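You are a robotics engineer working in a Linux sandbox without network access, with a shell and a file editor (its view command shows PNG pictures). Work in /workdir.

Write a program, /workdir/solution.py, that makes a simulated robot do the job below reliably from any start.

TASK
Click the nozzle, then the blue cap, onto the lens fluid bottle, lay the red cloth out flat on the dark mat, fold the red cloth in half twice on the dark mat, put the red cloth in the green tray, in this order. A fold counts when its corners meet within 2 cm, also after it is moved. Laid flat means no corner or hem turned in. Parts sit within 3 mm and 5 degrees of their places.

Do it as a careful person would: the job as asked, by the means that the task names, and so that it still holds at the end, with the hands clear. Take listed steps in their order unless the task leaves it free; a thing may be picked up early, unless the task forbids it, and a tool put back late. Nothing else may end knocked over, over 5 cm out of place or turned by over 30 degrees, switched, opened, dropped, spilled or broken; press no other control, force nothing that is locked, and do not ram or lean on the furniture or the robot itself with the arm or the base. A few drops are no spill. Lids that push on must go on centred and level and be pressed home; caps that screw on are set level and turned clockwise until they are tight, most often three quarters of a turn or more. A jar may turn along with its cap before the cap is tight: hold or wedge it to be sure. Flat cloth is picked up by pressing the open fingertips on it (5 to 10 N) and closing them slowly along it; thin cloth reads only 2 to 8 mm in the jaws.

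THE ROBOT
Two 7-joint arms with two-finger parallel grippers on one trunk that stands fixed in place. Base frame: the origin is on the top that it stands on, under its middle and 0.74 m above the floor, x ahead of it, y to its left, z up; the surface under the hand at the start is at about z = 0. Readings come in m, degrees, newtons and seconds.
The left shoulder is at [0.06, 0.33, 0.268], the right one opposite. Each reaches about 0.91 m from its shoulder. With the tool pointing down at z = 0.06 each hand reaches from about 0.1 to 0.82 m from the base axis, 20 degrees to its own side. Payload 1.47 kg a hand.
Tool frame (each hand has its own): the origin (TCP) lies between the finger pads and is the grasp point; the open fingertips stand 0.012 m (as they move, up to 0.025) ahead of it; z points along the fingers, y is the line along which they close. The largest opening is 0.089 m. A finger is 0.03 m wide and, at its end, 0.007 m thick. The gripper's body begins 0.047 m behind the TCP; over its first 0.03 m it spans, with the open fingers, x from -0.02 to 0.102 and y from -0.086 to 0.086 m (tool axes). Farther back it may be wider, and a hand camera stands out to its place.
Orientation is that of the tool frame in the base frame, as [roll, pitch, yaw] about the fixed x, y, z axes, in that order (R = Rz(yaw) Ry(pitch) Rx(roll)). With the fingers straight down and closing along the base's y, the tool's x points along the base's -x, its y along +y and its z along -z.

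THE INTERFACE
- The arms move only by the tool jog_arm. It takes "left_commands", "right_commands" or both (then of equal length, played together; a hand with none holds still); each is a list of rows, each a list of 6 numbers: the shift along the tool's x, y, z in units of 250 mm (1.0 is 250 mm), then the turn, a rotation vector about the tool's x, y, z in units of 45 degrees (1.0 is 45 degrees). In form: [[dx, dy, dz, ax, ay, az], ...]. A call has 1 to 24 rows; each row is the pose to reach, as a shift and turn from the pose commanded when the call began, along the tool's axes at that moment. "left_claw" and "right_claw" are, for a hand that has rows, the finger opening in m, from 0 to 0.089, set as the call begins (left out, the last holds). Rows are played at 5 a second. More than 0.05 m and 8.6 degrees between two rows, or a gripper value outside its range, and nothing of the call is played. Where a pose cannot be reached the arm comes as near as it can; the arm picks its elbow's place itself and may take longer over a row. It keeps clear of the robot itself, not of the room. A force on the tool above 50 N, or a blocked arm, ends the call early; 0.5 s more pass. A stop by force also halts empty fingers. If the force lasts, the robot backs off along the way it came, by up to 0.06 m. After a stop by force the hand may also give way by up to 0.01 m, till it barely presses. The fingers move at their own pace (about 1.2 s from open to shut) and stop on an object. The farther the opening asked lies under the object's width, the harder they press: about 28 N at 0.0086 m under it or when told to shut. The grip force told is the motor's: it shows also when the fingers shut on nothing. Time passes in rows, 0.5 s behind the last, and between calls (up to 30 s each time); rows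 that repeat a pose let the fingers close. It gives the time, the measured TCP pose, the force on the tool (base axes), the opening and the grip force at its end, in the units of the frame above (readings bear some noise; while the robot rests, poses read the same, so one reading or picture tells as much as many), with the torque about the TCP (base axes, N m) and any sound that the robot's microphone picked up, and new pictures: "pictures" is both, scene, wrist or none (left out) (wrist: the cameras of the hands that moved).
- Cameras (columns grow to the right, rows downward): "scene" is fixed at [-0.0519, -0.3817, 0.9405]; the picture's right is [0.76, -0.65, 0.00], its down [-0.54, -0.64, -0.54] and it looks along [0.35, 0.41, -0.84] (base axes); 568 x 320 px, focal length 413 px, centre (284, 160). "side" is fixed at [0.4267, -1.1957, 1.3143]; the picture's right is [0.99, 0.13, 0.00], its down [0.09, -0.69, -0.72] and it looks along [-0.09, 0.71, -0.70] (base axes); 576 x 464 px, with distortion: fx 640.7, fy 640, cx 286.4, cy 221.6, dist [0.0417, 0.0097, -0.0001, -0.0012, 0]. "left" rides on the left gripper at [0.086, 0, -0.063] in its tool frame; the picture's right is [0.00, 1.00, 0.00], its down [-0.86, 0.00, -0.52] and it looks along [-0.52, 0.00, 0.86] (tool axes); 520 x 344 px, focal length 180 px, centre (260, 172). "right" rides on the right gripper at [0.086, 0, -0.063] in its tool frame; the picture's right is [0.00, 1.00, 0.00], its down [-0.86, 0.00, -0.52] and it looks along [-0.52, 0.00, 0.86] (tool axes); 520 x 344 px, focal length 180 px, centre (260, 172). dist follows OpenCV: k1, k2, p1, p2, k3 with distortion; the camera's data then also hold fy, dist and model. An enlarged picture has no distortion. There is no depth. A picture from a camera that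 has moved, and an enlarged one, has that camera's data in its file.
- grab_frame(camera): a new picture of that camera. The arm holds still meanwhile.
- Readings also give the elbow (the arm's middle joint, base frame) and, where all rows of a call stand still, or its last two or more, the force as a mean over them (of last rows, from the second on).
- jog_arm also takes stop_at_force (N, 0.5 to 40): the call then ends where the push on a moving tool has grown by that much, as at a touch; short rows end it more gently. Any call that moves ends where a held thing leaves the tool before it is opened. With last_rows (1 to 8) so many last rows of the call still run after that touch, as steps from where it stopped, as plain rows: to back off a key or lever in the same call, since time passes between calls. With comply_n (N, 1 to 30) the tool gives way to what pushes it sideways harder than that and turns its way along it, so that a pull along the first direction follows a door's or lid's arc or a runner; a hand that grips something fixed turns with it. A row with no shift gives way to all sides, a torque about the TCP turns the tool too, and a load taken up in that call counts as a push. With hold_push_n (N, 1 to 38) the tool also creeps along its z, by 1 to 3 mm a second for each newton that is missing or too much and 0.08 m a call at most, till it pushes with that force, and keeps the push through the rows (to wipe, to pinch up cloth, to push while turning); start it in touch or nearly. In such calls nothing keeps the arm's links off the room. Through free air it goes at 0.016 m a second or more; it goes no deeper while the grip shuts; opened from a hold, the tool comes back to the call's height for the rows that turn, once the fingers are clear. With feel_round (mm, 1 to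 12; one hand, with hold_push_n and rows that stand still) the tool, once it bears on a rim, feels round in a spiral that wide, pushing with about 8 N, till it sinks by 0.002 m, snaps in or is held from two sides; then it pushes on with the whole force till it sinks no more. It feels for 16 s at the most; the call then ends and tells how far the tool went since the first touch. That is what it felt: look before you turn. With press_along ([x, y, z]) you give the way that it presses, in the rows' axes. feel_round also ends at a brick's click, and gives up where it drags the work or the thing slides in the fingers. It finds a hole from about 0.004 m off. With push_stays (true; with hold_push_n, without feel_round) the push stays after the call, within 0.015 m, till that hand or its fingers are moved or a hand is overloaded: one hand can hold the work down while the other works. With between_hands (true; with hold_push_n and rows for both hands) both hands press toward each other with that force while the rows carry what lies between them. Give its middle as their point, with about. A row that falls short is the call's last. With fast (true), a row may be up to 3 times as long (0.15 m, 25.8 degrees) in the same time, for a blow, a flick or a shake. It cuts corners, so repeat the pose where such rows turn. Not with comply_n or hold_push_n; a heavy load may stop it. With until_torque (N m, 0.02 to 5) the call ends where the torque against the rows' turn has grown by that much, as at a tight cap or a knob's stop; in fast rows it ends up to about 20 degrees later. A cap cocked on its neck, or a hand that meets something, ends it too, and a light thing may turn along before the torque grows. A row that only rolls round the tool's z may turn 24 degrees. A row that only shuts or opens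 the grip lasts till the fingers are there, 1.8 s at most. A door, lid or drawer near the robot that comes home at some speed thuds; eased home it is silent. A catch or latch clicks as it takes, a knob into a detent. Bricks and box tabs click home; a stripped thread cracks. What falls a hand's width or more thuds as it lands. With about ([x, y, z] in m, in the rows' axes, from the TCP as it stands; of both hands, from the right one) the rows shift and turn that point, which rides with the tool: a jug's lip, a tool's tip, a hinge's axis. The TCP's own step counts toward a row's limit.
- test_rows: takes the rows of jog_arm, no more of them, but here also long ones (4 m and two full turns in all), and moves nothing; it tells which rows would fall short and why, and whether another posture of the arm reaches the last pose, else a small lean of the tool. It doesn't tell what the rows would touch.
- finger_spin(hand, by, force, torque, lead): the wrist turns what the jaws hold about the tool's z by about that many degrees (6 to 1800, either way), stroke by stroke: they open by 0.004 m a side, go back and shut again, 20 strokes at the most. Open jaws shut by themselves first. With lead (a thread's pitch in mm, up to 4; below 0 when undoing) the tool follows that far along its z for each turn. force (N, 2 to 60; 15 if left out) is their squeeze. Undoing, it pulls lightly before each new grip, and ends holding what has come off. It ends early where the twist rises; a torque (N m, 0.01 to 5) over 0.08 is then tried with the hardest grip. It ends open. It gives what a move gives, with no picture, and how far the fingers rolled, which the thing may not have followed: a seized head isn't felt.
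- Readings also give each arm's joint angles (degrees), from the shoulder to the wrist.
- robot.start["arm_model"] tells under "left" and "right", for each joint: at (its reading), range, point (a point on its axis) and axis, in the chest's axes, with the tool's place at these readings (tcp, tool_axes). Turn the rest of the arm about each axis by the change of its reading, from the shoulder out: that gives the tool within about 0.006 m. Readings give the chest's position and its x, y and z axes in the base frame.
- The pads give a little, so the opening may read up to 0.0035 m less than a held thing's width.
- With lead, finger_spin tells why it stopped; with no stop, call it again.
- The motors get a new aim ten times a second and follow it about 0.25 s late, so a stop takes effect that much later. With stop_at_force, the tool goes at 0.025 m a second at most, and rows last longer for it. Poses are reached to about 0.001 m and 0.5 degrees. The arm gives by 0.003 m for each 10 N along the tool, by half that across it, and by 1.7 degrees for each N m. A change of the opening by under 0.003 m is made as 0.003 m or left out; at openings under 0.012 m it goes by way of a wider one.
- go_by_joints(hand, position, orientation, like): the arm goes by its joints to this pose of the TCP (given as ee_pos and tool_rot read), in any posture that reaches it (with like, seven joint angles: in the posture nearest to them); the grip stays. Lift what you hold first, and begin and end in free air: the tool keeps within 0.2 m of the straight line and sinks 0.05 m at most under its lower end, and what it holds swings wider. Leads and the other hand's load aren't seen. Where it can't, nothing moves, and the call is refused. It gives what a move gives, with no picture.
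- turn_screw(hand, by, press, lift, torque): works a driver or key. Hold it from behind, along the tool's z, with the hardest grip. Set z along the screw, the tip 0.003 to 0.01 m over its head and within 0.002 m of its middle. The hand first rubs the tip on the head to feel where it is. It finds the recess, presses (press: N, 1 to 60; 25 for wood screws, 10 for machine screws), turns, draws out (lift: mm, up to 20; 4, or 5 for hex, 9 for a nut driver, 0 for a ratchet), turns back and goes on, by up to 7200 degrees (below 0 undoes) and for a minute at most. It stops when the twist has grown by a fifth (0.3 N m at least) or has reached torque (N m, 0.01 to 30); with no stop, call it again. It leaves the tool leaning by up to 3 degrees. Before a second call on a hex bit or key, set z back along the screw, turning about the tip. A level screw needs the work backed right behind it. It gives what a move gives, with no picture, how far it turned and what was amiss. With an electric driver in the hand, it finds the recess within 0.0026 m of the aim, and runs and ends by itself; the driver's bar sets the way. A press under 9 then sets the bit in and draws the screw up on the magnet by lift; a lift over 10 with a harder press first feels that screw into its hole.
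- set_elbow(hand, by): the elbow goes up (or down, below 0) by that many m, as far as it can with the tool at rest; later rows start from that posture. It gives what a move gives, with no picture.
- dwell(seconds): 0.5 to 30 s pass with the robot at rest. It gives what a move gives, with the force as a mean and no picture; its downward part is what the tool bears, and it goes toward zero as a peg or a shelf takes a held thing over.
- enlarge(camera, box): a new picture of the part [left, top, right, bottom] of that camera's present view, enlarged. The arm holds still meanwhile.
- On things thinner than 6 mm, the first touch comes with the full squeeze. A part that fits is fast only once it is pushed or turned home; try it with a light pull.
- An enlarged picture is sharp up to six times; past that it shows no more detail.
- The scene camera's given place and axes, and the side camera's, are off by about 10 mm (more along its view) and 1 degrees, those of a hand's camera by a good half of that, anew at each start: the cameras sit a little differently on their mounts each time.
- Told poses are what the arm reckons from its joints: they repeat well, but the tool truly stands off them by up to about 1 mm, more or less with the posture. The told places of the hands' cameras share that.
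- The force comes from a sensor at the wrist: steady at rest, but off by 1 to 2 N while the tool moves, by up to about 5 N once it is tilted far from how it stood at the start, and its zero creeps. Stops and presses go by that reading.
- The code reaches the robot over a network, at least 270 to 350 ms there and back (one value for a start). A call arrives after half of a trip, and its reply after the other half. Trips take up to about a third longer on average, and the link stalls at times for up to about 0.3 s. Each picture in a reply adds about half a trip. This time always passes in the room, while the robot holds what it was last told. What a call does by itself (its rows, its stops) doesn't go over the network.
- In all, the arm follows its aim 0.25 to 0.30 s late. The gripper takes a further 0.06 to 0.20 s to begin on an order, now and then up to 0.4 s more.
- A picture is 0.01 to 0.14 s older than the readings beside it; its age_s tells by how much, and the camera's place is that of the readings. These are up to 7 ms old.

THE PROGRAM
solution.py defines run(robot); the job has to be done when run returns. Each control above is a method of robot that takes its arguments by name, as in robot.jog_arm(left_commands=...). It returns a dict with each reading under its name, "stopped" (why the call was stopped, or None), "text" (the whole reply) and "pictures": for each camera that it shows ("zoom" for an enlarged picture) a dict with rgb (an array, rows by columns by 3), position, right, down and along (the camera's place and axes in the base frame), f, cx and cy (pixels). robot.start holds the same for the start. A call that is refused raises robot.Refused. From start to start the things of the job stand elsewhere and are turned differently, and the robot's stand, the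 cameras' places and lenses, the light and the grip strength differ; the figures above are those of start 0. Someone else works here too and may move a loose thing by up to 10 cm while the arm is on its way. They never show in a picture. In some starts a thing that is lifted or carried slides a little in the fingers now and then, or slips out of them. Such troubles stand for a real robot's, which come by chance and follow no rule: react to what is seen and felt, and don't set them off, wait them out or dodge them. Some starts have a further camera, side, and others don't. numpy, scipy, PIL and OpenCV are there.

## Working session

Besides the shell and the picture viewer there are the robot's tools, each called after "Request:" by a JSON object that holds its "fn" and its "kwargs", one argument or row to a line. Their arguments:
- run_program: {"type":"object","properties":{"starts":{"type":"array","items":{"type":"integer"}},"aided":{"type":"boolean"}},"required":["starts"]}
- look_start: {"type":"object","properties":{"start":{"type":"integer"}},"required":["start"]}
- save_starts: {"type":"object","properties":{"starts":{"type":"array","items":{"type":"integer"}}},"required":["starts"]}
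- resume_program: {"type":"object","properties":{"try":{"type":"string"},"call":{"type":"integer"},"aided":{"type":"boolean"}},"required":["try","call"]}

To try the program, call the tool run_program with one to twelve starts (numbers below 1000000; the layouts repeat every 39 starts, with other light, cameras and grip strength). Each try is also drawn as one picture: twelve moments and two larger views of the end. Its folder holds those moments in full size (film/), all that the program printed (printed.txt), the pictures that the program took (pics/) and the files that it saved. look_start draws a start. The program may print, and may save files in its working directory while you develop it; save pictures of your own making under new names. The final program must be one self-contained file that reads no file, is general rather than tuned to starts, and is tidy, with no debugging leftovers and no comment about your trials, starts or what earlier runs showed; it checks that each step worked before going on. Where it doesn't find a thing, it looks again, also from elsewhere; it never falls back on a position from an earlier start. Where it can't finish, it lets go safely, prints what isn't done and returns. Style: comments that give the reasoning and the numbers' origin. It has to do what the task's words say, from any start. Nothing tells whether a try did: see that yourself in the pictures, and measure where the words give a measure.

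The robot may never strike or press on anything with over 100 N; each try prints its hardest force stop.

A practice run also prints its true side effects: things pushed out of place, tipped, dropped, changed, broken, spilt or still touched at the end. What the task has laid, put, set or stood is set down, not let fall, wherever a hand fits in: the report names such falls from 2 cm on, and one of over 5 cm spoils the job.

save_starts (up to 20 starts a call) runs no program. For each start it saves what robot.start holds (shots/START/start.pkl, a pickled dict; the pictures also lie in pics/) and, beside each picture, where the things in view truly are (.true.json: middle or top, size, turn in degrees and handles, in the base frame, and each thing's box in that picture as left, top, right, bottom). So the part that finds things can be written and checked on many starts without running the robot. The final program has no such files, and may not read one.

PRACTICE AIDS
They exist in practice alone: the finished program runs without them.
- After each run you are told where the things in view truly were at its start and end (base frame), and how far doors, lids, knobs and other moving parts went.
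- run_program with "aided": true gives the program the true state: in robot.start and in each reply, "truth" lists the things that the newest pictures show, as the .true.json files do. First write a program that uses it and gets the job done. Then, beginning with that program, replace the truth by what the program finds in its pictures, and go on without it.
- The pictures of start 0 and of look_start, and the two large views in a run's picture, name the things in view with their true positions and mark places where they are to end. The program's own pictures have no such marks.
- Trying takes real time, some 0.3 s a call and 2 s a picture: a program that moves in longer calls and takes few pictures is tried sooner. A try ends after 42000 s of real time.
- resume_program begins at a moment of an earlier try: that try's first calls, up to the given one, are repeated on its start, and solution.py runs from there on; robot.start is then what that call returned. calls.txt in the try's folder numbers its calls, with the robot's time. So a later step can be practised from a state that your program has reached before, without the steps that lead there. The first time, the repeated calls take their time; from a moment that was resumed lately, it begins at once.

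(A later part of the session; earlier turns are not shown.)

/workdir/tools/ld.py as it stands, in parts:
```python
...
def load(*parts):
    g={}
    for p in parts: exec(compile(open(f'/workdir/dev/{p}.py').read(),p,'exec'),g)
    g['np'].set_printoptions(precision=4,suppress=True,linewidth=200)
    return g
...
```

```bash
cd /workdir && cat dev/cloth.py
```

```text
def midpoint(poses):
    return (poses["left"].xy + poses["right"].xy) / 2


def bearing(poses):
    """Azimuth of the line from the right hand to the left."""
    return azimuth(poses["left"].xy - poses["right"].xy)


def carried(poses, middle, z, turn=0.0, wider=0.0):
    """Two hands moved as one body: turned about their middle, which goes to a new place."""
    spin = np.array([heading(turn), left_of(heading(turn))]).T
    offsets = {hand: spin @ (pose.xy - midpoint(poses)) for hand, pose in poses.items()}
    return {hand: Pose(middle + offsets[hand] + unit(offsets[hand]) * wider / 2, z, pose.yaw + turn, spin @ pose.lean)
            for hand, pose in poses.items()}


def by_hand(steps):
    """A list of two-hand poses as two lists of poses, each leant as far as its arm needs."""
    return {hand: [within_reach(hand, step[hand]) for step in steps] for hand in steps[0]}


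def grip_at(shape, tip, toward):
    """Where to pinch a tip, and the azimuth (outward) of the ridge that the jaws will raise."""
    if 72 < tip.angle < 108:
        # A square corner is taken just inside one hem, with the ridge along the line that will be
        # pulled taut; the corner itself then ends between the jaws.
        along, across = sorted(tip.arms, key=lambda arm: -arm @ toward)
        grip = tip.xy + along * 0.012 + across * 0.030
        if shape.depth(grip) > 0.007:
            return grip, azimuth(-along)
    # Otherwise go in toward the bulk of the cloth nearby until both fingers are on it, or nearly.
    cloth = shape.plan.place(np.argwhere(shape.mask)[::5, ::-1])
    inward = unit(cloth[np.linalg.norm(cloth - tip.xy, axis=1) < 0.05].mean(axis=0) - tip.xy)
    return tip.xy + inward * np.interp(tip.angle, (60, 100), (0.034, 0.026)), azimuth(-inward)


class ClothWork:
    """Lays the cloth flat, folds it twice and puts it in the tray."""

    def __init__(self, bench):
        self.bench, self.room = bench, bench.room
        self.random = np.random.default_rng(0)
        self.place = self.flat_place()
        self.last_seen = self.room.things["cloth"]
        self.last_held, self.last_area = [], 0.0

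    def flat_place(self):
        """The middle of the flat cloth: as far right as tray and bottle allow, for the right arm's reach."""
        mat = self.room.mat
        for y in np.arange(max(mat.middle[1] - 0.06, 0.10), mat.middle[1] + 0.08, 0.01):
            sheet = Rectangle((mat.middle[0] + 0.03, y), 0, (SIDE + 0.08, SIDE))
            hem = np.linspace(*sheet.corners()[2:], 9)
            if self.room.tray.outside(hem).min() > 0.04 and sheet.outside(self.room.things["bottle"]) > 0.07:
                break
        return sheet.middle

    # ---- seeing

    def view(self, around=None, tag=""):
        """The cloth's shape, from above and enlarged."""
        bench = self.bench
        around = self.last_seen if around is None else around
        for turn in (20, -25, 70, 0):
            hand = "right" if around[1] < self.room.mat.middle[1] - 0.24 else "left"
            yaw = arm_azimuth(hand, around) + (turn if hand == "left" else -turn)
            picture = bench.look(hand, around, 0.42, yaw)
            shape = find_cloth(picture, around, 0.4, 0.002)
            if shape is None:
                around = self.place if hand == "right" else self.room.mat.middle - (0.1, 0.45)
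                continue
            around = self.last_seen = shape.middle
            if shape.whole:
                break
        if shape is None:
            raise Failed("the red cloth is nowhere in sight")
        picture = bench.close_up(hand, picture, at_height(shape.line, 0.002))
        shape = find_cloth(picture, shape.middle, 0.26) or shape
        label(self, shape, picture, hand, tag)  #DEV
        return shape

    # ---- gripping

    def pinch(self, poses, opening=0.045, push=5.0, settle=3):
        """Pinch up the cloth under each hand; returns the hands that hold it.

        The tool sinks no further while the jaws move, so only the push that has built up in the
        `settle` rows before bears on the cloth: little of it takes one layer, more takes two.
        """
        bench, hands = self.bench, list(poses)
        bench.move({hand: pose.but(z=0.05) for hand, pose in poses.items()}, claw=opening, rest=1)
        for hand, pose in poses.items():
            bench.touch(hand, pose)
        if settle:
            bench.stay(hands, settle, hold_push_n=push)
        bench.stay(hands, 2, hold_push_n=push, claw=0.0055)
        bench.stay(hands, claw=0.0)
        bench.shift(hands, up=0.02, speed=0.1, rest=1)
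        LOG("PINCH", [(h, bench.opening(h), bench.reading[h + "_grasp_force"]) for h in hands])  #DEV
        return self.holding(hands)

    def holding(self, hands):
        # Pinched cloth reads 1.5 mm or more in the jaws, empty jaws under 1 mm.
        return [hand for hand in hands if self.bench.opening(hand) > 0.001]

    def let_go(self, hands):
        self.bench.stay(hands, claw=0.05)
        self.bench.shift(hands, up=0.04, speed=0.1)
        self.bench.rise(hands, claw=OPEN)

    # ---- laying flat

    def lay_flat(self):
        """Spread the cloth again and again, each time by its best corners, until it lies flat."""
        smoothed = squared = 0
        for _ in range(ROUNDS):
            shape = self.view(tag="flat")
            on_mat = self.room.mat.outside(shape.line).max() < 0 < self.room.tray.outside(shape.line).min() - 0.005
            if on_mat and is_flat(shape):
                if squared < 3 and self.square_up(shape):
                    squared += 1
                    continue
                return shape
            if on_mat and is_nearly_flat(shape) and smoothed < 2 and self.smooth(shape):
                smoothed += 1
                continue
            smoothed = squared = 0
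            plan = self.plan_spread(shape) if self.room.mat.outside(shape.middle) < 0 else None
            self.last_held, self.last_area = [], shape.area
            if plan:
                self.spread(*plan)
            else:
                self.fetch(shape)
        raise Failed("the cloth would not lie flat")

    def fetch(self, shape):
        """Lift the cloth by one tip, so that it unfolds by its weight, and draw it out on the mat."""
        bench, options = self.bench, []
        for tip in shape.tips:
            xy, ridge = grip_at(shape, tip, heading(self.random.uniform(0, 360)))
            worth = corner_chance(tip) + 0.2 * self.random.random()
            for hand in HANDS:
                for yaw in (ridge, ridge + 180):
                    pose = by_fingertips(hand, xy, yaw)
                    strain = np.linalg.norm(pose.lean) / 30 + abs(pose.yaw - arm_azimuth(hand, xy)) / 1000
                    if self.room.margin({hand: pose}) > 0:
                        options.append((worth - strain - arm_radius(hand, xy), hand, pose))
        if not options:
            raise Failed("the cloth shows no tip to take it by")
        _, hand, pose = max(options, key=lambda option: option[0])
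        mark(self, [pose.xy], "fetch " + hand[0])  #DEV
        bench.park(OTHER[hand])
        bench.go(hand, within_reach(hand, pose.but(z=CLEAR)))
        if self.pinch({hand: pose}, push=6.0, settle=0):
            self.draw_out(hand)
        self.let_go([hand])

    def draw_out(self, hand):
        """Carry the cloth, hanging from one hand, to the far side of the mat and draw it back across."""
        bench = self.bench
        held = bench.aim[hand].but(lean=(0, 0))
        way = heading(-80 if hand == "right" else 80)
        start = self.place - way * 0.19 + (-0.05, 0.03)
        start[1] = np.clip(start[1], self.room.mat.middle[1] - 0.13, bench.parking["left"].xy[1] - 0.22)
        yaw = np.clip(held.yaw, *(arm_azimuth(hand, start) + np.array([-110, 110])))
        # Hanging by a corner the cloth is 0.41 m long; from 0.54 m it clears the bottle.
        high = [held.but(z=0.25), held.but(z=0.54), Pose((held.xy + start) / 2, 0.54, (held.yaw + yaw) / 2),
                Pose(start, 0.48, yaw)]
        bench.move({hand: [within_reach(hand, pose) for pose in high]}, rest=5)
        low = [Pose(start + way * run, z, yaw) for run, z in ((0.01, 0.40), (0.33, 0.06), (0.35, 0.035))]
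        bench.move({hand: [within_reach(hand, pose) for pose in low]}, speed=0.15)
        self.last_seen = self.place

    def plan_spread(self, shape):
        """The most promising pair of tips that the two hands can take, with the way to carry them."""
        stuck = shape.area < self.last_area + 0.04 * SIDE ** 2
        plans = []
        for worth, a, b in sorted(((pair_worth(shape, a, b), a, b) for index, a in enumerate(shape.tips)
                                   for b in shape.tips[:index] if dist(a.xy, b.xy) > 0.15), key=lambda pair: -pair[0])[:8]:
            ways = [*self.ways_to_hang(shape, a, b), *self.ways_to_hang(shape, b, a)]
            if not ways:
                continue
            _, poses, path, way = max(ways, key=lambda option: option[0])
            # The same two tips again would only bring the same result.
            again = sum(min(dist(xy, a.xy), dist(xy, b.xy)) < 0.06 for xy in self.last_held) == 2
            worth += 0.3 * (way > 0) - 2.0 * (again and stuck) + 0.2 * self.random.random()
            plans.append((worth, (a, b), (poses, path, way)))
        if not plans:
            return None
        _, (a, b), plan = max(plans, key=lambda option: option[0])
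        LOG("PAIR", a.k, b.k, round(dist(a.xy, b.xy), 2))  #DEV
        return plan

    def ways_to_hang(self, shape, left, right):
        """Workable ways (score, grips, path, direction of the lay) for these tips in these hands."""
        grips = {"left": grip_at(shape, left, unit(right.xy - left.xy)),
                 "right": grip_at(shape, right, unit(left.xy - right.xy))}
        turn = wrap(90 - azimuth(grips["left"][0] - grips["right"][0]))
        if abs(turn) > 115:
            return
        for flips in ((0, 0), (0, 180), (180, 0), (180, 180)):
            poses = {hand: by_fingertips(hand, xy, ridge + flip) for (hand, (xy, ridge)), flip in zip(grips.items(), flips)}
            if max(np.linalg.norm(pose.lean) for pose in poses.values()) > 12:
                continue
            # The cloth is drawn on the way that it already trails, so the same face stays up;
            # turning it over leaves a strip folded back.
            middle = midpoint(poses)
            way = 1 if (middle - shape.middle) @ heading(-turn) > -0.02 else -1
            hang = np.array([0.225 if way > 0 else self.room.mat.middle[0] + 0.205, self.place[1]])
            upright = {hand: pose.but(lean=(0, 0)) for hand, pose in poses.items()}
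            path = [carried(upright, middle + (hang - middle) * t, 0.14 + 0.24 * min(1, 2 * t), turn * t)
                    for t in np.linspace(0, 1, 5)]
            # Near the end of its range a wrist stops turning along, and the cloth twists instead.
            for step in path[1:]:
                step["left"].yaw = np.clip(step["left"].yaw, -150, 140)
                step["right"].yaw = np.clip(step["right"].yaw, -105, 190)
            room = min(self.room.margin({hand: within_reach(hand, pose) for hand, pose in step.items()})
                       for step in [poses, *path])
            if room > 0.002:
                yield min(room, 0.015) - 0.00003 * abs(turn) - 0.002 * sum(flips) / 180, poses, path, way

    def hover(self, poses):
        """Bring both hands over their grips, the right one last and each from its outer side."""
        for hand in HANDS:
            outward = unit(poses[hand].xy - poses[OTHER[hand]].xy)
            self.bench.go(hand, within_reach(hand, poses[hand].but(xy=poses[hand].xy + 0.03 * outward, z=CLEAR)))

    def pull_taut(self, limit):
        """Part the hands until the cloth between them pulls with 2 N, then ease off."""
        bench = self.bench
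        poses = dict(bench.aim)
        middle, z, span = midpoint(poses), poses["left"].z, dist(poses["left"].xy, poses["right"].xy)
        bench.move(carried(poses, middle, z, wider=limit - span), speed=0.025, stop_at_force=2)
        taut = dist(bench.aim["left"].xy, bench.aim["right"].xy) - 0.005
        return carried(poses, middle, z, wider=taut - span), taut

    def spread(self, poses, path, way):
        """Hang the cloth from two tips, pull them apart and draw it down flat across the mat."""
        bench, mat = self.bench, self.room.mat
        mark(self, [p.xy for p in poses.values()], "way %d" % way)  #DEV
        self.hover(poses)
        if len(self.pinch(poses, push=6.0, settle=0)) < 2:
            return self.let_go(HANDS)
        bench.move(by_hand(path))
        # No two points of the cloth lie farther apart than its diagonal, 0.41 m.
        taut, span = self.pull_taut(0.42)
        held = self.holding(HANDS)
        LOG("TAUT %.3f" % span, held)  #DEV
        if len(held) < 2:
            for hand in HANDS:
                if hand not in held:
                    bench.park(hand)
            for hand in held:
                self.draw_out(hand)
                self.let_go([hand])
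            return
        bench.move(taut, rest=5)
        taut = {hand: pose.but(lean=(0, 0)) for hand, pose in taut.items()}
        begin, end = midpoint(taut)[0], mat.middle[0] + 0.17 if way > 0 else 0.31
        y = self.place[1] + max(0, span / 2 - 0.14)
        steps = ((begin + way * 0.02, 0.31), (end - way * 0.05, 0.07), (end, 0.045), (end - way * 0.005, 0.029))
        bench.move(by_hand([carried(taut, np.array([x, y]), z) for x, z in steps]), speed=0.15)
        if span < 0.3:
            # Opening under a light push and drawing on smooths the pinched ridge out again.
            bench.stay(HANDS, 2, hold_push_n=5)
            bench.shift(HANDS, by=(way * 0.025, 0), speed=0.03, rest=1, claw=0.055, hold_push_n=5)
        self.let_go(HANDS)
        self.last_seen, self.last_held = np.array([end - way * 0.13, y]), [bench.aim[hand].xy for hand in HANDS]

    def pull_apart(self, shape, a, b, by):
        """Press shut fingertips on two corners and slide them apart. False if the hands can't."""
        bench, options = self.bench, []
        spots = [shape.corners[k] + unit(shape.middle - shape.corners[k]) * (0.02 + max(0, shape.missing[k])) for k in (a, b)]
        for ends in (spots, spots[::-1]):
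            for turns in ((0, 0), (90, -90), (180, -90), (90, 180), (0, 180), (180, 0)):
                poses = {hand: by_fingertips(hand, xy, turn) for hand, xy, turn in zip(HANDS, ends, turns)}
                apart = carried(poses, midpoint(poses), FINGERTIP, wider=by)
                room = min(self.room.margin(poses), self.room.margin(apart), 0.015)
                options.append((room - sum(np.linalg.norm(pose.lean) for pose in poses.values()) / 3000, poses, apart))
        room, poses, apart = max(options, key=lambda option: option[0])
        LOG("PULL", a, b, round(by, 3), "room %.3f" % room)  #DEV
        if room < 0:
            return False
        mark(self, [p.xy for p in poses.values()], "pull")  #DEV
        bench.park("right")
        self.hover(poses)
        bench.move({hand: pose.but(z=0.045) for hand, pose in poses.items()}, claw=0.012, rest=1)
        for hand, pose in poses.items():
            bench.touch(hand, pose)
        bench.stay(HANDS, 2, hold_push_n=4)
        bench.move({hand: apart[hand].but(z=bench.aim[hand].z) for hand in HANDS}, speed=0.02, rest=2, hold_push_n=4)
        bench.shift(HANDS, up=0.03, speed=0.05)
        return True

    def smooth(self, shape):
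        """Pull every short hem straight, which takes out the ridges that cross it."""
        return any([self.pull_apart(shape, k, (k + 1) % 4, SIDE + 0.02 - shape.sides[k])
                    for k in range(4) if shape.sides[k] < SIDE - 0.006])

    def square_up(self, shape):
        """Pull the shorter diagonal out. A woven cloth keeps a skew, and the folds would double it."""
        diagonals = np.linalg.norm(shape.corners[:2] - shape.corners[2:], axis=1)
        short = int(np.argmin(diagonals))
        LOG("SKEW", diagonals)  #DEV
        return np.ptp(diagonals) > 0.007 and self.pull_apart(shape, short, short + 2, np.ptp(diagonals) / 2 + V.pick("over", (0.003, 0.007)))

    # ---- folding

    # Laying a hanging fold down: (distance before the ridge's last place, height of the TCP).
    LAY = ((0.235, 0.19), (0.225, 0.16), (0.16, 0.14), (0.03, 0.05), (0.015, 0.034))

    def fold_path(self, poses, ridge, end):
        """Two-hand poses that lift a pinched ridge, turn it to an azimuth and lay it down at `end`."""
        way, turn, middle = heading(ridge - 90), wrap(ridge - bearing(poses)), midpoint(poses)
        hang = [carried(poses, middle + (end - way * self.LAY[0][0] - middle) * t, 0.20, turn * t)
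                for t in np.linspace(0, 1, 4)]
        return hang, [carried(poses, end - way * before, z, turn) for before, z in self.LAY]

    def path_room(self, steps):
        return min(self.room.margin(step) for step in steps)

    def lay_fold(self, poses, ridge, end):
        bench, way = self.bench, heading(ridge - 90)
        hang, lay = self.fold_path(poses, ridge, end)
        bench.move(by_hand(hang + lay[:1]), speed=0.1, turn=25, rest=3)
        truth(self, "hung", shot=True)  #DEV
        lay_trials(self, lay, end, way)
        self.last_seen = end - way * SIDE / 4

    def strip_places(self):
        """Ridge azimuths and places for the first fold that keep the strip on the mat and free."""
        mat = self.room.mat
        # The strip is left aslant, so that for the second fold the hands stand side by side.
        for ridge in (125, 133):
            for middle in mat.middle + np.mgrid[0:0.07:0.03, -0.07:0.07:0.025].reshape(2, -1).T:
                strip = Rectangle(middle, ridge, (SIDE, SIDE / 2))
                rim = np.linspace(strip.corners(), np.roll(strip.corners(), 1, axis=0), 6)
                if mat.outside(rim).max() < -0.015 and self.room.tray.outside(rim).min() > 0.03 \
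                        and strip.outside(self.room.things["bottle"]) > 0.06:
                    yield ridge, middle + heading(ridge - 90) * SIDE / 4

    def fold_once(self, shape):
        """Pinch the middle line at both hems and lift: the halves hang face to face, corner on corner."""
        bench, options = self.bench, []
        hems = (shape.corners + np.roll(shape.corners, -1, axis=0)) / 2
        for index in range(4):
            across = unit(hems[index] - hems[index - 2])
            grips = {"left": hems[index] - across * 0.015, "right": hems[index - 2] + across * 0.015}
            if abs(wrap(azimuth(across) - 125)) > 65:
                continue
            for flips in ((0, 180), (180, 180), (0, 0), (180, 0)):
                poses = {hand: by_fingertips(hand, grips[hand], azimuth(across) + flip) for hand, flip in zip(HANDS, flips)}
                for ridge, end in self.strip_places():
                    hang, lay = self.fold_path(poses, ridge, end)
                    room = self.path_room([poses, hang[0], hang[-1], lay[1], lay[-1]])
                    options.append((min(room, 0.015) - 0.00005 * abs(wrap(ridge - azimuth(across)))
                                    - 0.01 * dist(end, (0.46, 0.18)), poses, ridge, end))
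        room, poses, ridge, end = max(options, key=lambda option: option[0])
        LOG("FOLD1 room %.3f" % room, ridge, end, round(bearing(poses)))  #DEV
        if room < 0:
            return None
        self.hover(poses)
        if len(self.pinch(poses, 0.05, 6.0)) < 2:
            self.let_go(HANDS)
            return None
        bench.move(carried(poses, midpoint(poses), 0.10), speed=0.1, rest=1)
        poses = carried(poses, midpoint(poses), 0.10, wider=V.pick("wider", (0.0, 0.006)) + max(0, SIDE - 0.03 - dist(poses["left"].xy, poses["right"].xy)))
        self.lay_fold(poses, ridge, end)
        return heading(ridge - 90)

    def plan_packet(self, poses):
        """Ridge azimuth and place for the second fold, so that the packet faces a free way to the tray."""
        mat, tray, options = self.room.mat, self.room.tray, []
        for ridge in range(-10, 50, 5):
            way = heading(ridge - 90)
            for middle in mat.middle + np.mgrid[-0.10:0.14:0.03, -0.15:0.12:0.03].reshape(2, -1).T:
                packet = Rectangle(middle, ridge, (SIDE / 2, SIDE / 2))
                end, course = middle + way * SIDE / 4, azimuth(tray.middle - middle)
                route = np.linspace(middle - way * 0.12, tray.middle, 12)
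                if mat.outside(packet.corners()).max() > -0.015 or tray.outside(end) < 0.09 or mat.outside(route[0]) > 0:
                    continue
                near = np.linalg.norm(route - self.room.things["bottle"], axis=1).min()
                cost = abs(wrap(course - azimuth(way))) + 0.5 * abs(wrap(course - tray.yaw, 90)) \
                    + 40 * dist(middle, tray.middle) + 2000 * max(0, 0.14 - near)
                options.append((cost, ridge, end))
        for cost, ridge, end in sorted(options, key=lambda option: option[0]):
            hang, lay = self.fold_path(poses, ridge, end)
            if self.path_room(lay[::2] + hang) > 0.002:
                LOG("PACKET cost %.0f" % cost, ridge, end, "turn %.0f" % wrap(azimuth(tray.middle - end) - ridge + 90))  #DEV
                return ridge, end
        return None
```

```bash
cd /workdir && cat dev/fold2x.py tools/t_plan.py dev/x3.py; ls runs; ls runs/022_start1 | head -30
```

```text
    def strip_grips(self, shape, closed):
        """Middles of the strip's closed and open long edges, and the direction from open to closed."""
        edges = (shape.corners + np.roll(shape.corners, -1, axis=0)) / 2
        index = int(np.argmax((edges - shape.middle) @ closed * (shape.sides > 0.22)))
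        along = unit(shape.corners[(index + 1) % 4] - shape.corners[index] + shape.corners[index - 2] - shape.corners[index - 1])
        across = -left_of(along)
        # The outline itself, where the middle line crosses it.
        middle = (edges[index] + edges[index - 2]) / 2
        near = shape.line[np.abs((shape.line - middle) @ along) < 0.03]
        offsets = (near - middle) @ across
        return middle + across * np.median(offsets[offsets > 0]), middle + across * np.median(offsets[offsets < 0]), across

    def fold_again(self, shape, closed):
        bench = self.bench
        shut, free, across = self.strip_grips(shape, closed)
        ridge = azimuth(across)
        op, push, inside = V.pick("op", (0.055, 0.066)), V.pick("push", (8, 12)), V.pick("inside", (0.018, 0.024))
        best = None
        for tilt in (4, 8, 12, 16, 20, 24):
            for flip in (180, 0):
                poses = {"left": by_fingertips("left", shut - across * 0.013, ridge, -across * tilt),
                         "right": by_fingertips("right", free + across * inside, ridge + flip, across * tilt / 4)}
                room = self.room.margin(poses)
                if best is None or min(room, 0.008) > best[0] + 0.001:
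                    best = (min(room, 0.008), poses, flip, tilt)
        room, poses, flip, tilt = best
        plan = self.plan_packet(poses)
        LOG("FOLD2", "room %.3f" % room, "flip", flip, "tilt", tilt, "ridge %.0f" % ridge, "sides", shape.sides)
        if room < -0.003 or plan is None:
            return None
        mark(self, [p.xy for p in poses.values()], "op%.0f F%d in%.0f" % (op * 1000, push, inside * 1000))
        self.hover(poses)
        truth(self, "strip")
        if len(self.pinch(poses, op, push)) < 2:
            self.let_go(HANDS)
            return None
        truth(self, "B", shot=True); keep(self, "right", "own"); keep(self, "left", "after")
        self.lay_fold(poses, *plan)
        return heading(plan[0] - 90)

    def to_tray(self, shape, front):
        bench, tray, hand = self.bench, self.room.tray, "right"
        edges = (shape.corners + np.roll(shape.corners, -1, axis=0)) / 2
        index = int(np.argmax(edges @ front))
        front = -left_of(unit(shape.corners[(index + 1) % 4] - shape.corners[index]))
        near = shape.line[(np.abs((shape.line - edges[index]) @ left_of(front)) < 0.02) & ((shape.line - shape.middle) @ front > 0)]
        edge = edges[index] + front * np.max((near - edges[index]) @ front)
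        op, push, lean, still = V.pick("op", (0.045, 0.058)), 7, V.pick("lean", (0, 6)), V.pick("still", (1, 0))
        grip = edge - front * (op / 2 - 0.006)
        pose = min((by_fingertips(hand, grip, azimuth(front) + side, -front * lean) for side in (90, -90)),
                   key=lambda p: -self.room.margin({hand: p.but(xy=tray.middle + front * 0.05, z=0.06)}))
        mark(self, [grip], "op%.0f F%d l%d s%d" % (op * 1000, push, lean, still))
        bench.park("left")
        bench.go(hand, within_reach(hand, pose.but(z=CLEAR)))
        before = truth(self, "packet")
        bench.move({hand: pose.but(z=0.05)}, claw=op, rest=1)
        bench.touch(hand, pose)
        bench.stay([hand], 3, hold_push_n=push)
        for width in np.linspace(op, 0.0055, 5 if still else 2)[1:]:
            bench.move({hand: pose.but(xy=pose.xy - front * still * (op - width) / 2, z=bench.aim[hand].z)}, rest=1, hold_push_n=push, claw=width)
        bench.stay([hand], claw=0.0)
        bench.shift([hand], up=0.012, speed=0.1, rest=1)
        held = self.holding([hand])
        after = truth(self, "edge", shot=True)
        LOG("EDGE", op, push, lean, still, "w", bench.opening(hand), "moved", ((after - before)[:, :2] @ front * 1000).round())
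        if not held:
            self.let_go([hand])
            return False
        start = bench.aim[hand]
        length = float(np.max((start.xy - shape.line) @ front))
        way = unit(tray.middle - start.xy)
        end = tray.middle + way * (length / 2 - 0.012)
        turn, top = wrap(azimuth(way) - azimuth(front)), V.pick("top", (0.08, 0.10))
        path = []
        for xy in np.linspace(start.xy, end, 16)[1:]:
            run = dist(xy, start.xy)
            z = min(0.04 + run * 0.6, top, np.interp(tray.outside(xy), (-0.1, -0.04), (0.05, top)) if (xy - tray.middle) @ way < 0 else 0.05)
            path.append(within_reach(hand, Pose(xy, z, start.yaw + turn * (1 - np.exp(-run / 0.1)))))
        path[-1] = path[-1].but(z=0.036)
        bench.move({hand: path}, speed=0.06, rest=1)
        truth(self, "in", shot=True); LOG("TRAYMOVED", dist(bench.robot.truth["green tray"]["centre"][:2], tray.middle))
        bench.stay([hand], 2, claw=0.02)
        bench.move({hand: [path[-1].but(xy=end + way * 0.015, z=0.05), within_reach(hand, path[-1].but(xy=end + way * 0.015, z=CLEAR))]}, speed=0.1)
        self.last_seen = tray.middle
        return True
import sys,json,glob,time,os
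os.chdir('/tmp'); g={}; exec(open('/workdir/solution.py').read(),g); globals().update(g)
out=[]; g['LOG']=lambda *a:out.append(' '.join(map(str,a)))
for s in range(39):
    T={}
    for f in glob.glob(f'/workdir/shots/{s}/pics/*.true.json'):
        for t in json.load(open(f))['things']: T[t['name']]=t
    class B: pass
    b=B(); r=b.room=Room(); r.mat=Rectangle(T['dark mat']['top'][:2],0,(0.45,0.5)); r.tray=Rectangle(T['green tray']['centre'][:2],T['green tray']['yaw'],(0.222,0.222)); r.things=dict(bottle=np.array(T['lens fluid bottle']['centre'][:2]),cloth=0)
    w=ClothWork(b); out.clear(); t0=time.time()
    sh=B(); sh.corners=Rectangle(w.place,0,(.29,.29)).corners()
    class Stop(Exception): pass
    def hov(p): raise Stop
    w.hover=hov
    try: w.fold_once(sh)
    except Stop: pass
    ridge=int(out[0].split()[3]); end=np.array(out[0].split('[')[1].split(']')[0].split(),float); u=heading(ridge-90); mid=end-u*0.0725
    poses={'left':by_fingertips('left',mid+u*0.06,ridge-90,-u*12),'right':by_fingertips('right',mid-u*0.058,ridge+90)}
    w.plan_packet(poses)
    if s in (1,5,9,10,13,17,20,22,24,27,30,33,34,23): print(s,(w.place-r.mat.middle).round(2),out[0],'strip',(mid-r.mat.middle).round(2),'m2 %.3f'%r.margin(poses),out[1:],'%.1fs'%(time.time()-t0))
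import os
PARK={'left':Pose((0.25,0.50),0.30,-20),'right':Pose((0.30,-0.33),0.30,0)}
NAMES=('lens fluid bottle','white dropper nozzle','blue dropper cap')
def tr(a,tag):
    a.note(a.robot.grab_frame(camera='right'))
    LOG(tag,[(n[:5],a.robot.truth[n]['centre'],a.robot.truth[n]['tilt']) for n in NAMES if n in a.robot.truth])
def run(robot):
    a=Arms(Spy(robot)); T=a.robot.truth; LOG(os.getcwd()); v=variant(robot)
    F=dict(speed=0.3,turn=80,fast=True,rest=2)
    a.move(PARK,**F)
    a.move({'right':camera_over('right',(0.26,-0.1),0.42,10)},**F); tr(a,'start')
    off=(0,0.001,0.002,0.003)[v%4]; LOG('OFFSET',off)
    for name,zg,top in ((NAMES[1],0.027,0.074),(NAMES[2],0.028,0.093)):
        P=np.array(T[name]['centre'][:2]); B=np.array(T[NAMES[0]]['centre'][:2])
        others=[np.array(T[n]['centre'][:2]) for n in NAMES if n!=name]
        yaw=wrist_yaw('right',P,azimuth(P-B))
        if abs(yaw-arm_azimuth('right',P))>130: yaw=wrist_yaw('right',P,yaw+180) if dist(P,B)>0.16 else yaw
        G=Pose(P,0.14,yaw)
        a.move({'right':G},claw=0.05)
        a.move({'right':G.but(z=zg)},speed=0.1,rest=1)
        a.stay(['right'],claw=0.0)
        snap(a,'right',name=name[:4]+'_held')
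        H=Pose(B+heading(v)*off,0.14,arm_azimuth('right',B)-30)
        a.move({'right':[G,H,H.but(z=top+zg+0.012)]},speed=0.15,rest=1)
        snap(a,'right',[*B,top],3,name=name[:4]+'_over'); tr(a,'over')
        a.move({'right':H.but(z=top+zg-0.03)},speed=0.015,stop_at_force=3)
        tr(a,'touch')
        for f in (8,15,25,36):
            a.stay(['right'],4,hold_push_n=f)
        tr(a,'pushed')
        snap(a,'right',[*B,top],3,name=name[:4]+'_pushed')
        a.stay(['right'],claw=0.06)
        a.move({'right':a.aim['right'].but(z=0.16)},speed=0.1,rest=1)
        tr(a,'after'); snap(a,'right',[*B,top],5,name=name[:4]+'_z_after')
003_start0
004_start0
005_start0
006_start1
006_start2
006_start3
006_start4
006_start5
006_start6
007_start1
007_start2
007_start3
007_start4
007_start5
007_start6
007_start7
007_start9
008_start13
008_start15
008_start20
008_start21
008_start25
008_start30
008_start5
008_start6
009_start11
009_start16
009_start19
009_start24
009_start3
009_start35
009_start38
009_start4
010_start0
010_start10
010_start16
010_start17
010_start22
010_start27
010_start35
010_start37
011_start1
011_start16
011_start19
011_start2
011_start21
011_start3
011_start30
011_start35
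011_start4
011_start6
011_start7
011_start9
012_start1
012_start16
012_start19
012_start2
012_start21
012_start3
012_start4
012_start6
012_start7
012_start9
013_start2
014_start2
015_start2
016_start2
017_start2
018_start2
019_start2
020_start2
021_start2
022_start0
022_start1
022_start13
022_start19
022_start2
022_start22
022_start23
022_start26
022_start3
022_start30
022_start5
022_start8
calib.pkl
calls.txt
data.pkl
film
film.png
log.txt
pics
printed.txt
s_03_hung.jpg
s_04_B.jpg
s_04_hung.jpg
s_05_edge.jpg
s_05_in.jpg
solution.py
v_01flat.jpg
v_02flat.jpg
v_03flat.jpg
v_04strip.jpg
v_05packet.jpg
v_06tray.jpg
v_07flat.jpg
v_08flat.jpg
v_09flat.jpg
v_10flat.jpg
v_11flat.jpg
v_12flat.jpg
v_13flat.jpg
v_14flat.jpg
v_15flat.jpg
v_16flat.jpg
```

View /workdir/start0/pics/000_side.png

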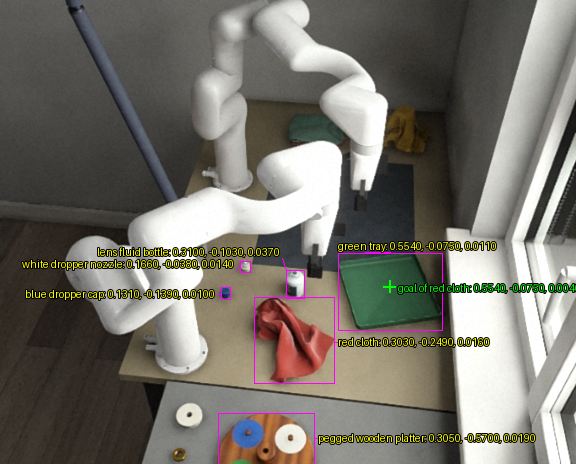

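```bash
cd /workdir && python3 - <<'E'
import json,glob,numpy as np
for s in range(39):
    T={}
    for f in glob.glob(f'/workdir/shots/{s}/pics/*.true.json'):
        for t in json.load(open(f))['things']: T[t['name']]=t
    M=np.array(T['dark mat']['top'][:2])
    f=lambda n:np.round(T[n]['centre'][:2],2).tolist() if n in T else None
    print(s,'M',M.round(3).tolist(),'tray-M',(np.array(T['green tray']['centre'][:2])-M).round(2).tolist(),round(T['green tray']['yaw']),'bot',f('lens fluid bottle'),'noz',f('white dropper nozzle'),'cap',f('blue dropper cap'),'cloth',f('red cloth'))
print(T['red cloth']); print(T.keys())
E
python3 tools/t_plan.py
```

```text
0 M [0.405, 0.23] tray-M [0.15, -0.3] -73 bot [0.31, -0.1] noz [0.17, -0.04] cap [0.13, -0.14] cloth [0.3, -0.25]
1 M [0.355, 0.23] tray-M [0.14, -0.4] -78 bot [0.26, -0.08] noz [0.11, 0.08] cap [0.27, -0.15] cloth [0.2, -0.26]
2 M [0.405, 0.13] tray-M [0.16, -0.39] -82 bot [0.34, -0.17] noz [0.23, -0.15] cap [0.2, -0.2] cloth [0.28, -0.35]
3 M [0.405, 0.18] tray-M [0.2, -0.38] -91 bot [0.36, -0.09] noz [0.15, -0.06] cap [0.22, -0.14] cloth [0.26, -0.3]
4 M [0.405, 0.18] tray-M [0.14, -0.39] -85 bot [0.33, -0.09] noz [0.21, -0.16] cap [0.15, -0.02] cloth [0.26, -0.3]
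5 M [0.405, 0.18] tray-M [0.12, -0.27] -84 bot [0.13, 0.04] noz [0.33, -0.14] cap [0.13, -0.04] cloth [0.27, -0.28]
6 M [0.405, 0.08] tray-M [0.19, -0.28] -88 bot [0.09, -0.08] noz [0.43, -0.24] cap [0.33, -0.19] cloth [0.28, -0.4]
7 M [0.355, 0.18] tray-M [0.17, -0.4] -115 bot [0.28, -0.09] noz [0.22, -0.11] cap [0.16, -0.17] cloth [0.25, -0.3]
8 M [0.405, 0.18] tray-M [0.14, -0.3] -74 bot [0.14, -0.05] noz [0.32, -0.1] cap [0.1, -0.15] cloth [0.3, -0.3]
9 M [0.405, 0.18] tray-M [0.18, -0.28] -70 bot [0.3, -0.08] noz [0.2, -0.19] cap [0.16, -0.07] cloth [0.26, -0.3]
10 M [0.355, 0.23] tray-M [0.17, -0.37] -94 bot [0.24, -0.1] noz [0.06, -0.17] cap [0.17, -0.03] cloth [0.24, -0.24]
11 M [0.405, 0.23] tray-M [0.17, -0.33] -89 bot [0.4, -0.06] noz [0.26, -0.06] cap [0.32, -0.09] cloth [0.3, -0.25]
12 M [0.355, 0.23] tray-M [0.12, -0.39] -85 bot [0.28, -0.05] noz [0.09, -0.14] cap [0.26, -0.13] cloth [0.25, -0.25]
13 M [0.355, 0.23] tray-M [0.19, -0.32] -80 bot [0.07, -0.14] noz [0.22, -0.1] cap [0.14, -0.16] cloth [0.25, -0.25]
14 M [0.405, 0.18] tray-M [0.16, -0.31] -91 bot [0.36, -0.19] noz [0.35, -0.12] cap [0.09, -0.09] cloth [0.3, -0.3]
15 M [0.355, 0.13] tray-M [0.12, -0.3] -106 bot [0.13, -0.22] noz [0.22, -0.2] cap [0.09, -0.11] cloth [0.25, -0.35]
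16 M [0.405, 0.23] tray-M [0.17, -0.37] -63 bot [0.32, -0.03] noz [0.15, 0.01] cap [0.14, -0.07] cloth [0.27, -0.25]
17 M [0.355, 0.23] tray-M [0.15, -0.33] -64 bot [0.29, -0.05] noz [0.14, -0.12] cap [0.27, -0.13] cloth [0.22, -0.24]
18 M [0.405, 0.18] tray-M [0.14, -0.35] -80 bot [0.34, -0.11] noz [0.18, -0.12] cap [0.23, -0.14] cloth [0.3, -0.3]
19 M [0.405, 0.18] tray-M [0.16, -0.36] -67 bot [0.21, -0.08] noz [0.32, -0.09] cap [0.06, -0.08] cloth [0.28, -0.3]
20 M [0.355, 0.23] tray-M [0.14, -0.33] -78 bot [0.2, -0.1] noz [0.06, 0.12] cap [0.33, -0.1] cloth [0.25, -0.25]
21 M [0.405, 0.18] tray-M [0.14, -0.34] -110 bot [0.03, -0.1] noz [0.32, -0.11] cap [0.2, -0.09] cloth [0.27, -0.31]
22 M [0.405, 0.23] tray-M [0.11, -0.28] -93 bot [0.32, -0.14] noz [0.35, -0.07] cap [0.23, -0.1] cloth [0.26, -0.26]
23 M [0.405, 0.08] tray-M [0.12, -0.43] -90 bot [0.26, -0.2] noz [0.06, -0.1] cap [0.1, -0.16] cloth [0.3, -0.4]
24 M [0.355, 0.23] tray-M [0.16, -0.31] -56 bot [0.25, -0.06] noz [0.32, -0.17] cap [0.09, -0.08] cloth [0.25, -0.25]
25 M [0.355, 0.23] tray-M [0.16, -0.35] -70 bot [0.31, -0.04] noz [0.06, 0.09] cap [0.32, -0.12] cloth [0.22, -0.23]
26 M [0.405, 0.18] tray-M [0.13, -0.36] -77 bot [0.13, -0.02] noz [0.32, -0.08] cap [0.19, -0.18] cloth [0.3, -0.3]
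27 M [0.355, 0.23] tray-M [0.14, -0.34] -69 bot [0.23, -0.03] noz [0.3, -0.14] cap [0.12, 0.04] cloth [0.22, -0.26]
28 M [0.355, 0.23] tray-M [0.17, -0.4] -95 bot [0.22, -0.05] noz [0.26, -0.11] cap [0.11, -0.08] cloth [0.25, -0.25]
29 M [0.405, 0.08] tray-M [0.13, -0.3] -111 bot [0.09, -0.15] noz [0.32, -0.24] cap [0.07, -0.04] cloth [0.27, -0.41]
30 M [0.405, 0.13] tray-M [0.04, -0.28] -100 bot [0.12, -0.23] noz [0.24, -0.16] cap [0.09, -0.02] cloth [0.27, -0.36]
31 M [0.405, 0.18] tray-M [0.14, -0.33] -98 bot [0.1, 0.03] noz [0.3, -0.11] cap [0.17, -0.05] cloth [0.26, -0.31]
32 M [0.405, 0.18] tray-M [0.13, -0.34] -99 bot [0.32, -0.1] noz [0.08, -0.09] cap [0.31, -0.19] cloth [0.3, -0.3]
33 M [0.405, 0.18] tray-M [0.17, -0.27] -107 bot [0.12, -0.12] noz [0.27, -0.08] cap [0.17, -0.05] cloth [0.3, -0.3]
34 M [0.355, 0.23] tray-M [0.15, -0.28] -110 bot [0.28, -0.11] noz [0.1, 0.07] cap [0.16, -0.1] cloth [0.22, -0.25]
35 M [0.405, 0.23] tray-M [0.17, -0.33] -72 bot [0.37, -0.11] noz [0.28, -0.04] cap [0.24, -0.12] cloth [0.27, -0.26]
36 M [0.405, 0.18] tray-M [0.17, -0.4] -87 bot [0.38, -0.12] noz [0.11, -0.03] cap [0.33, -0.2] cloth [0.28, -0.3]
37 M [0.405, 0.23] tray-M [0.19, -0.35] -83 bot [0.32, -0.06] noz [0.18, -0.12] cap [0.09, 0.08] cloth [0.3, -0.25]
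38 M [0.405, 0.23] tray-M [0.18, -0.32] -80 bot [0.17, -0.12] noz [0.36, -0.06] cap [0.27, -0.11] cloth [0.3, -0.25]
{'name': 'red cloth', 'centre': [0.303, -0.249, 0.016], 'corners': [[0.217, -0.185, 0.01], [0.283, -0.377, 0.001], [0.408, -0.309, 0.001], [0.282, -0.147, 0.008]], 'top_z': 0.052, 'own_corners': [[0.217, -0.185, 0.01], [0.269, -0.231, 0.001], [0.283, -0.377, 0.001], [0.428, -0.242, 0.001]], 'lies_open': 0.31, 'box': [14, 8, 130, 127]}
dict_keys(['lens fluid bottle', 'white dropper nozzle', 'blue dropper cap', 'red cloth', 'dark mat', 'cloth tray', 'green tray'])
1 [ 0.03 -0.06] FOLD1 room 0.013 125 [0.4744 0.2016] 90 strip [ 0.06 -0.07] m2 0.009 ['PACKET cost 29 35 [0.4166 0.0506] turn -14'] 1.3s
5 [0.03 0.04] FOLD1 room 0.013 125 [0.4644 0.2516] 90 strip [0.   0.03] m2 0.013 [] 1.9s
9 [0.03 0.05] FOLD1 room 0.013 125 [0.4644 0.2016] 90 strip [ 0.   -0.02] m2 0.010 ['PACKET cost 42 40 [0.3516 0.0645] turn 15'] 1.6s
10 [ 0.03 -0.06] FOLD1 room 0.013 125 [0.4744 0.2266] 90 strip [ 0.06 -0.04] m2 0.010 [] 3.2s
13 [ 0.03 -0.01] FOLD1 room 0.013 125 [0.4744 0.2516] 90 strip [ 0.06 -0.02] m2 0.012 ['PACKET cost 48 40 [0.3316 0.0545] turn 17'] 2.3s
17 [0.03 0.01] FOLD1 room 0.013 125 [0.4444 0.2266] 90 strip [ 0.03 -0.04] m2 0.013 [] 2.7s
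20 [ 0.03 -0.01] FOLD1 room 0.013 125 [0.4744 0.2516] 90 strip [ 0.06 -0.02] m2 0.012 [] 2.8s
22 [0.03 0.02] FOLD1 room 0.011 133 [0.488  0.3094] 179 strip [0.03 0.03] m2 0.004 [] 2.1s
23 [0.03 0.02] FOLD1 room 0.013 125 [0.4644 0.1766] 90 strip [0.   0.06] m2 0.008 ['PACKET cost 26 20 [ 0.4498 -0.0781] turn -4'] 0.9s
24 [0.03 0.02] FOLD1 room 0.013 125 [0.4444 0.2266] 90 strip [ 0.03 -0.04] m2 0.013 [] 2.8s
27 [0.03 0.  ] FOLD1 room 0.013 125 [0.4744 0.2266] 90 strip [ 0.06 -0.04] m2 0.010 [] 3.1s
30 [0.03 0.04] FOLD1 room 0.013 125 [0.4644 0.2016] 90 strip [0.   0.03] m2 0.010 ['PACKET cost 44 40 [0.3516 0.0745] turn -17'] 1.1s
33 [0.03 0.05] FOLD1 room 0.013 125 [0.4644 0.2516] 90 strip [0.   0.03] m2 0.013 ['PACKET cost 33 40 [0.3816 0.0645] turn 11'] 0.4s
34 [0.03 0.05] FOLD1 room -0.001 125 [0.4744 0.3266] 179 strip [0.06 0.06] m2 -0.005 [] 2.3s
```

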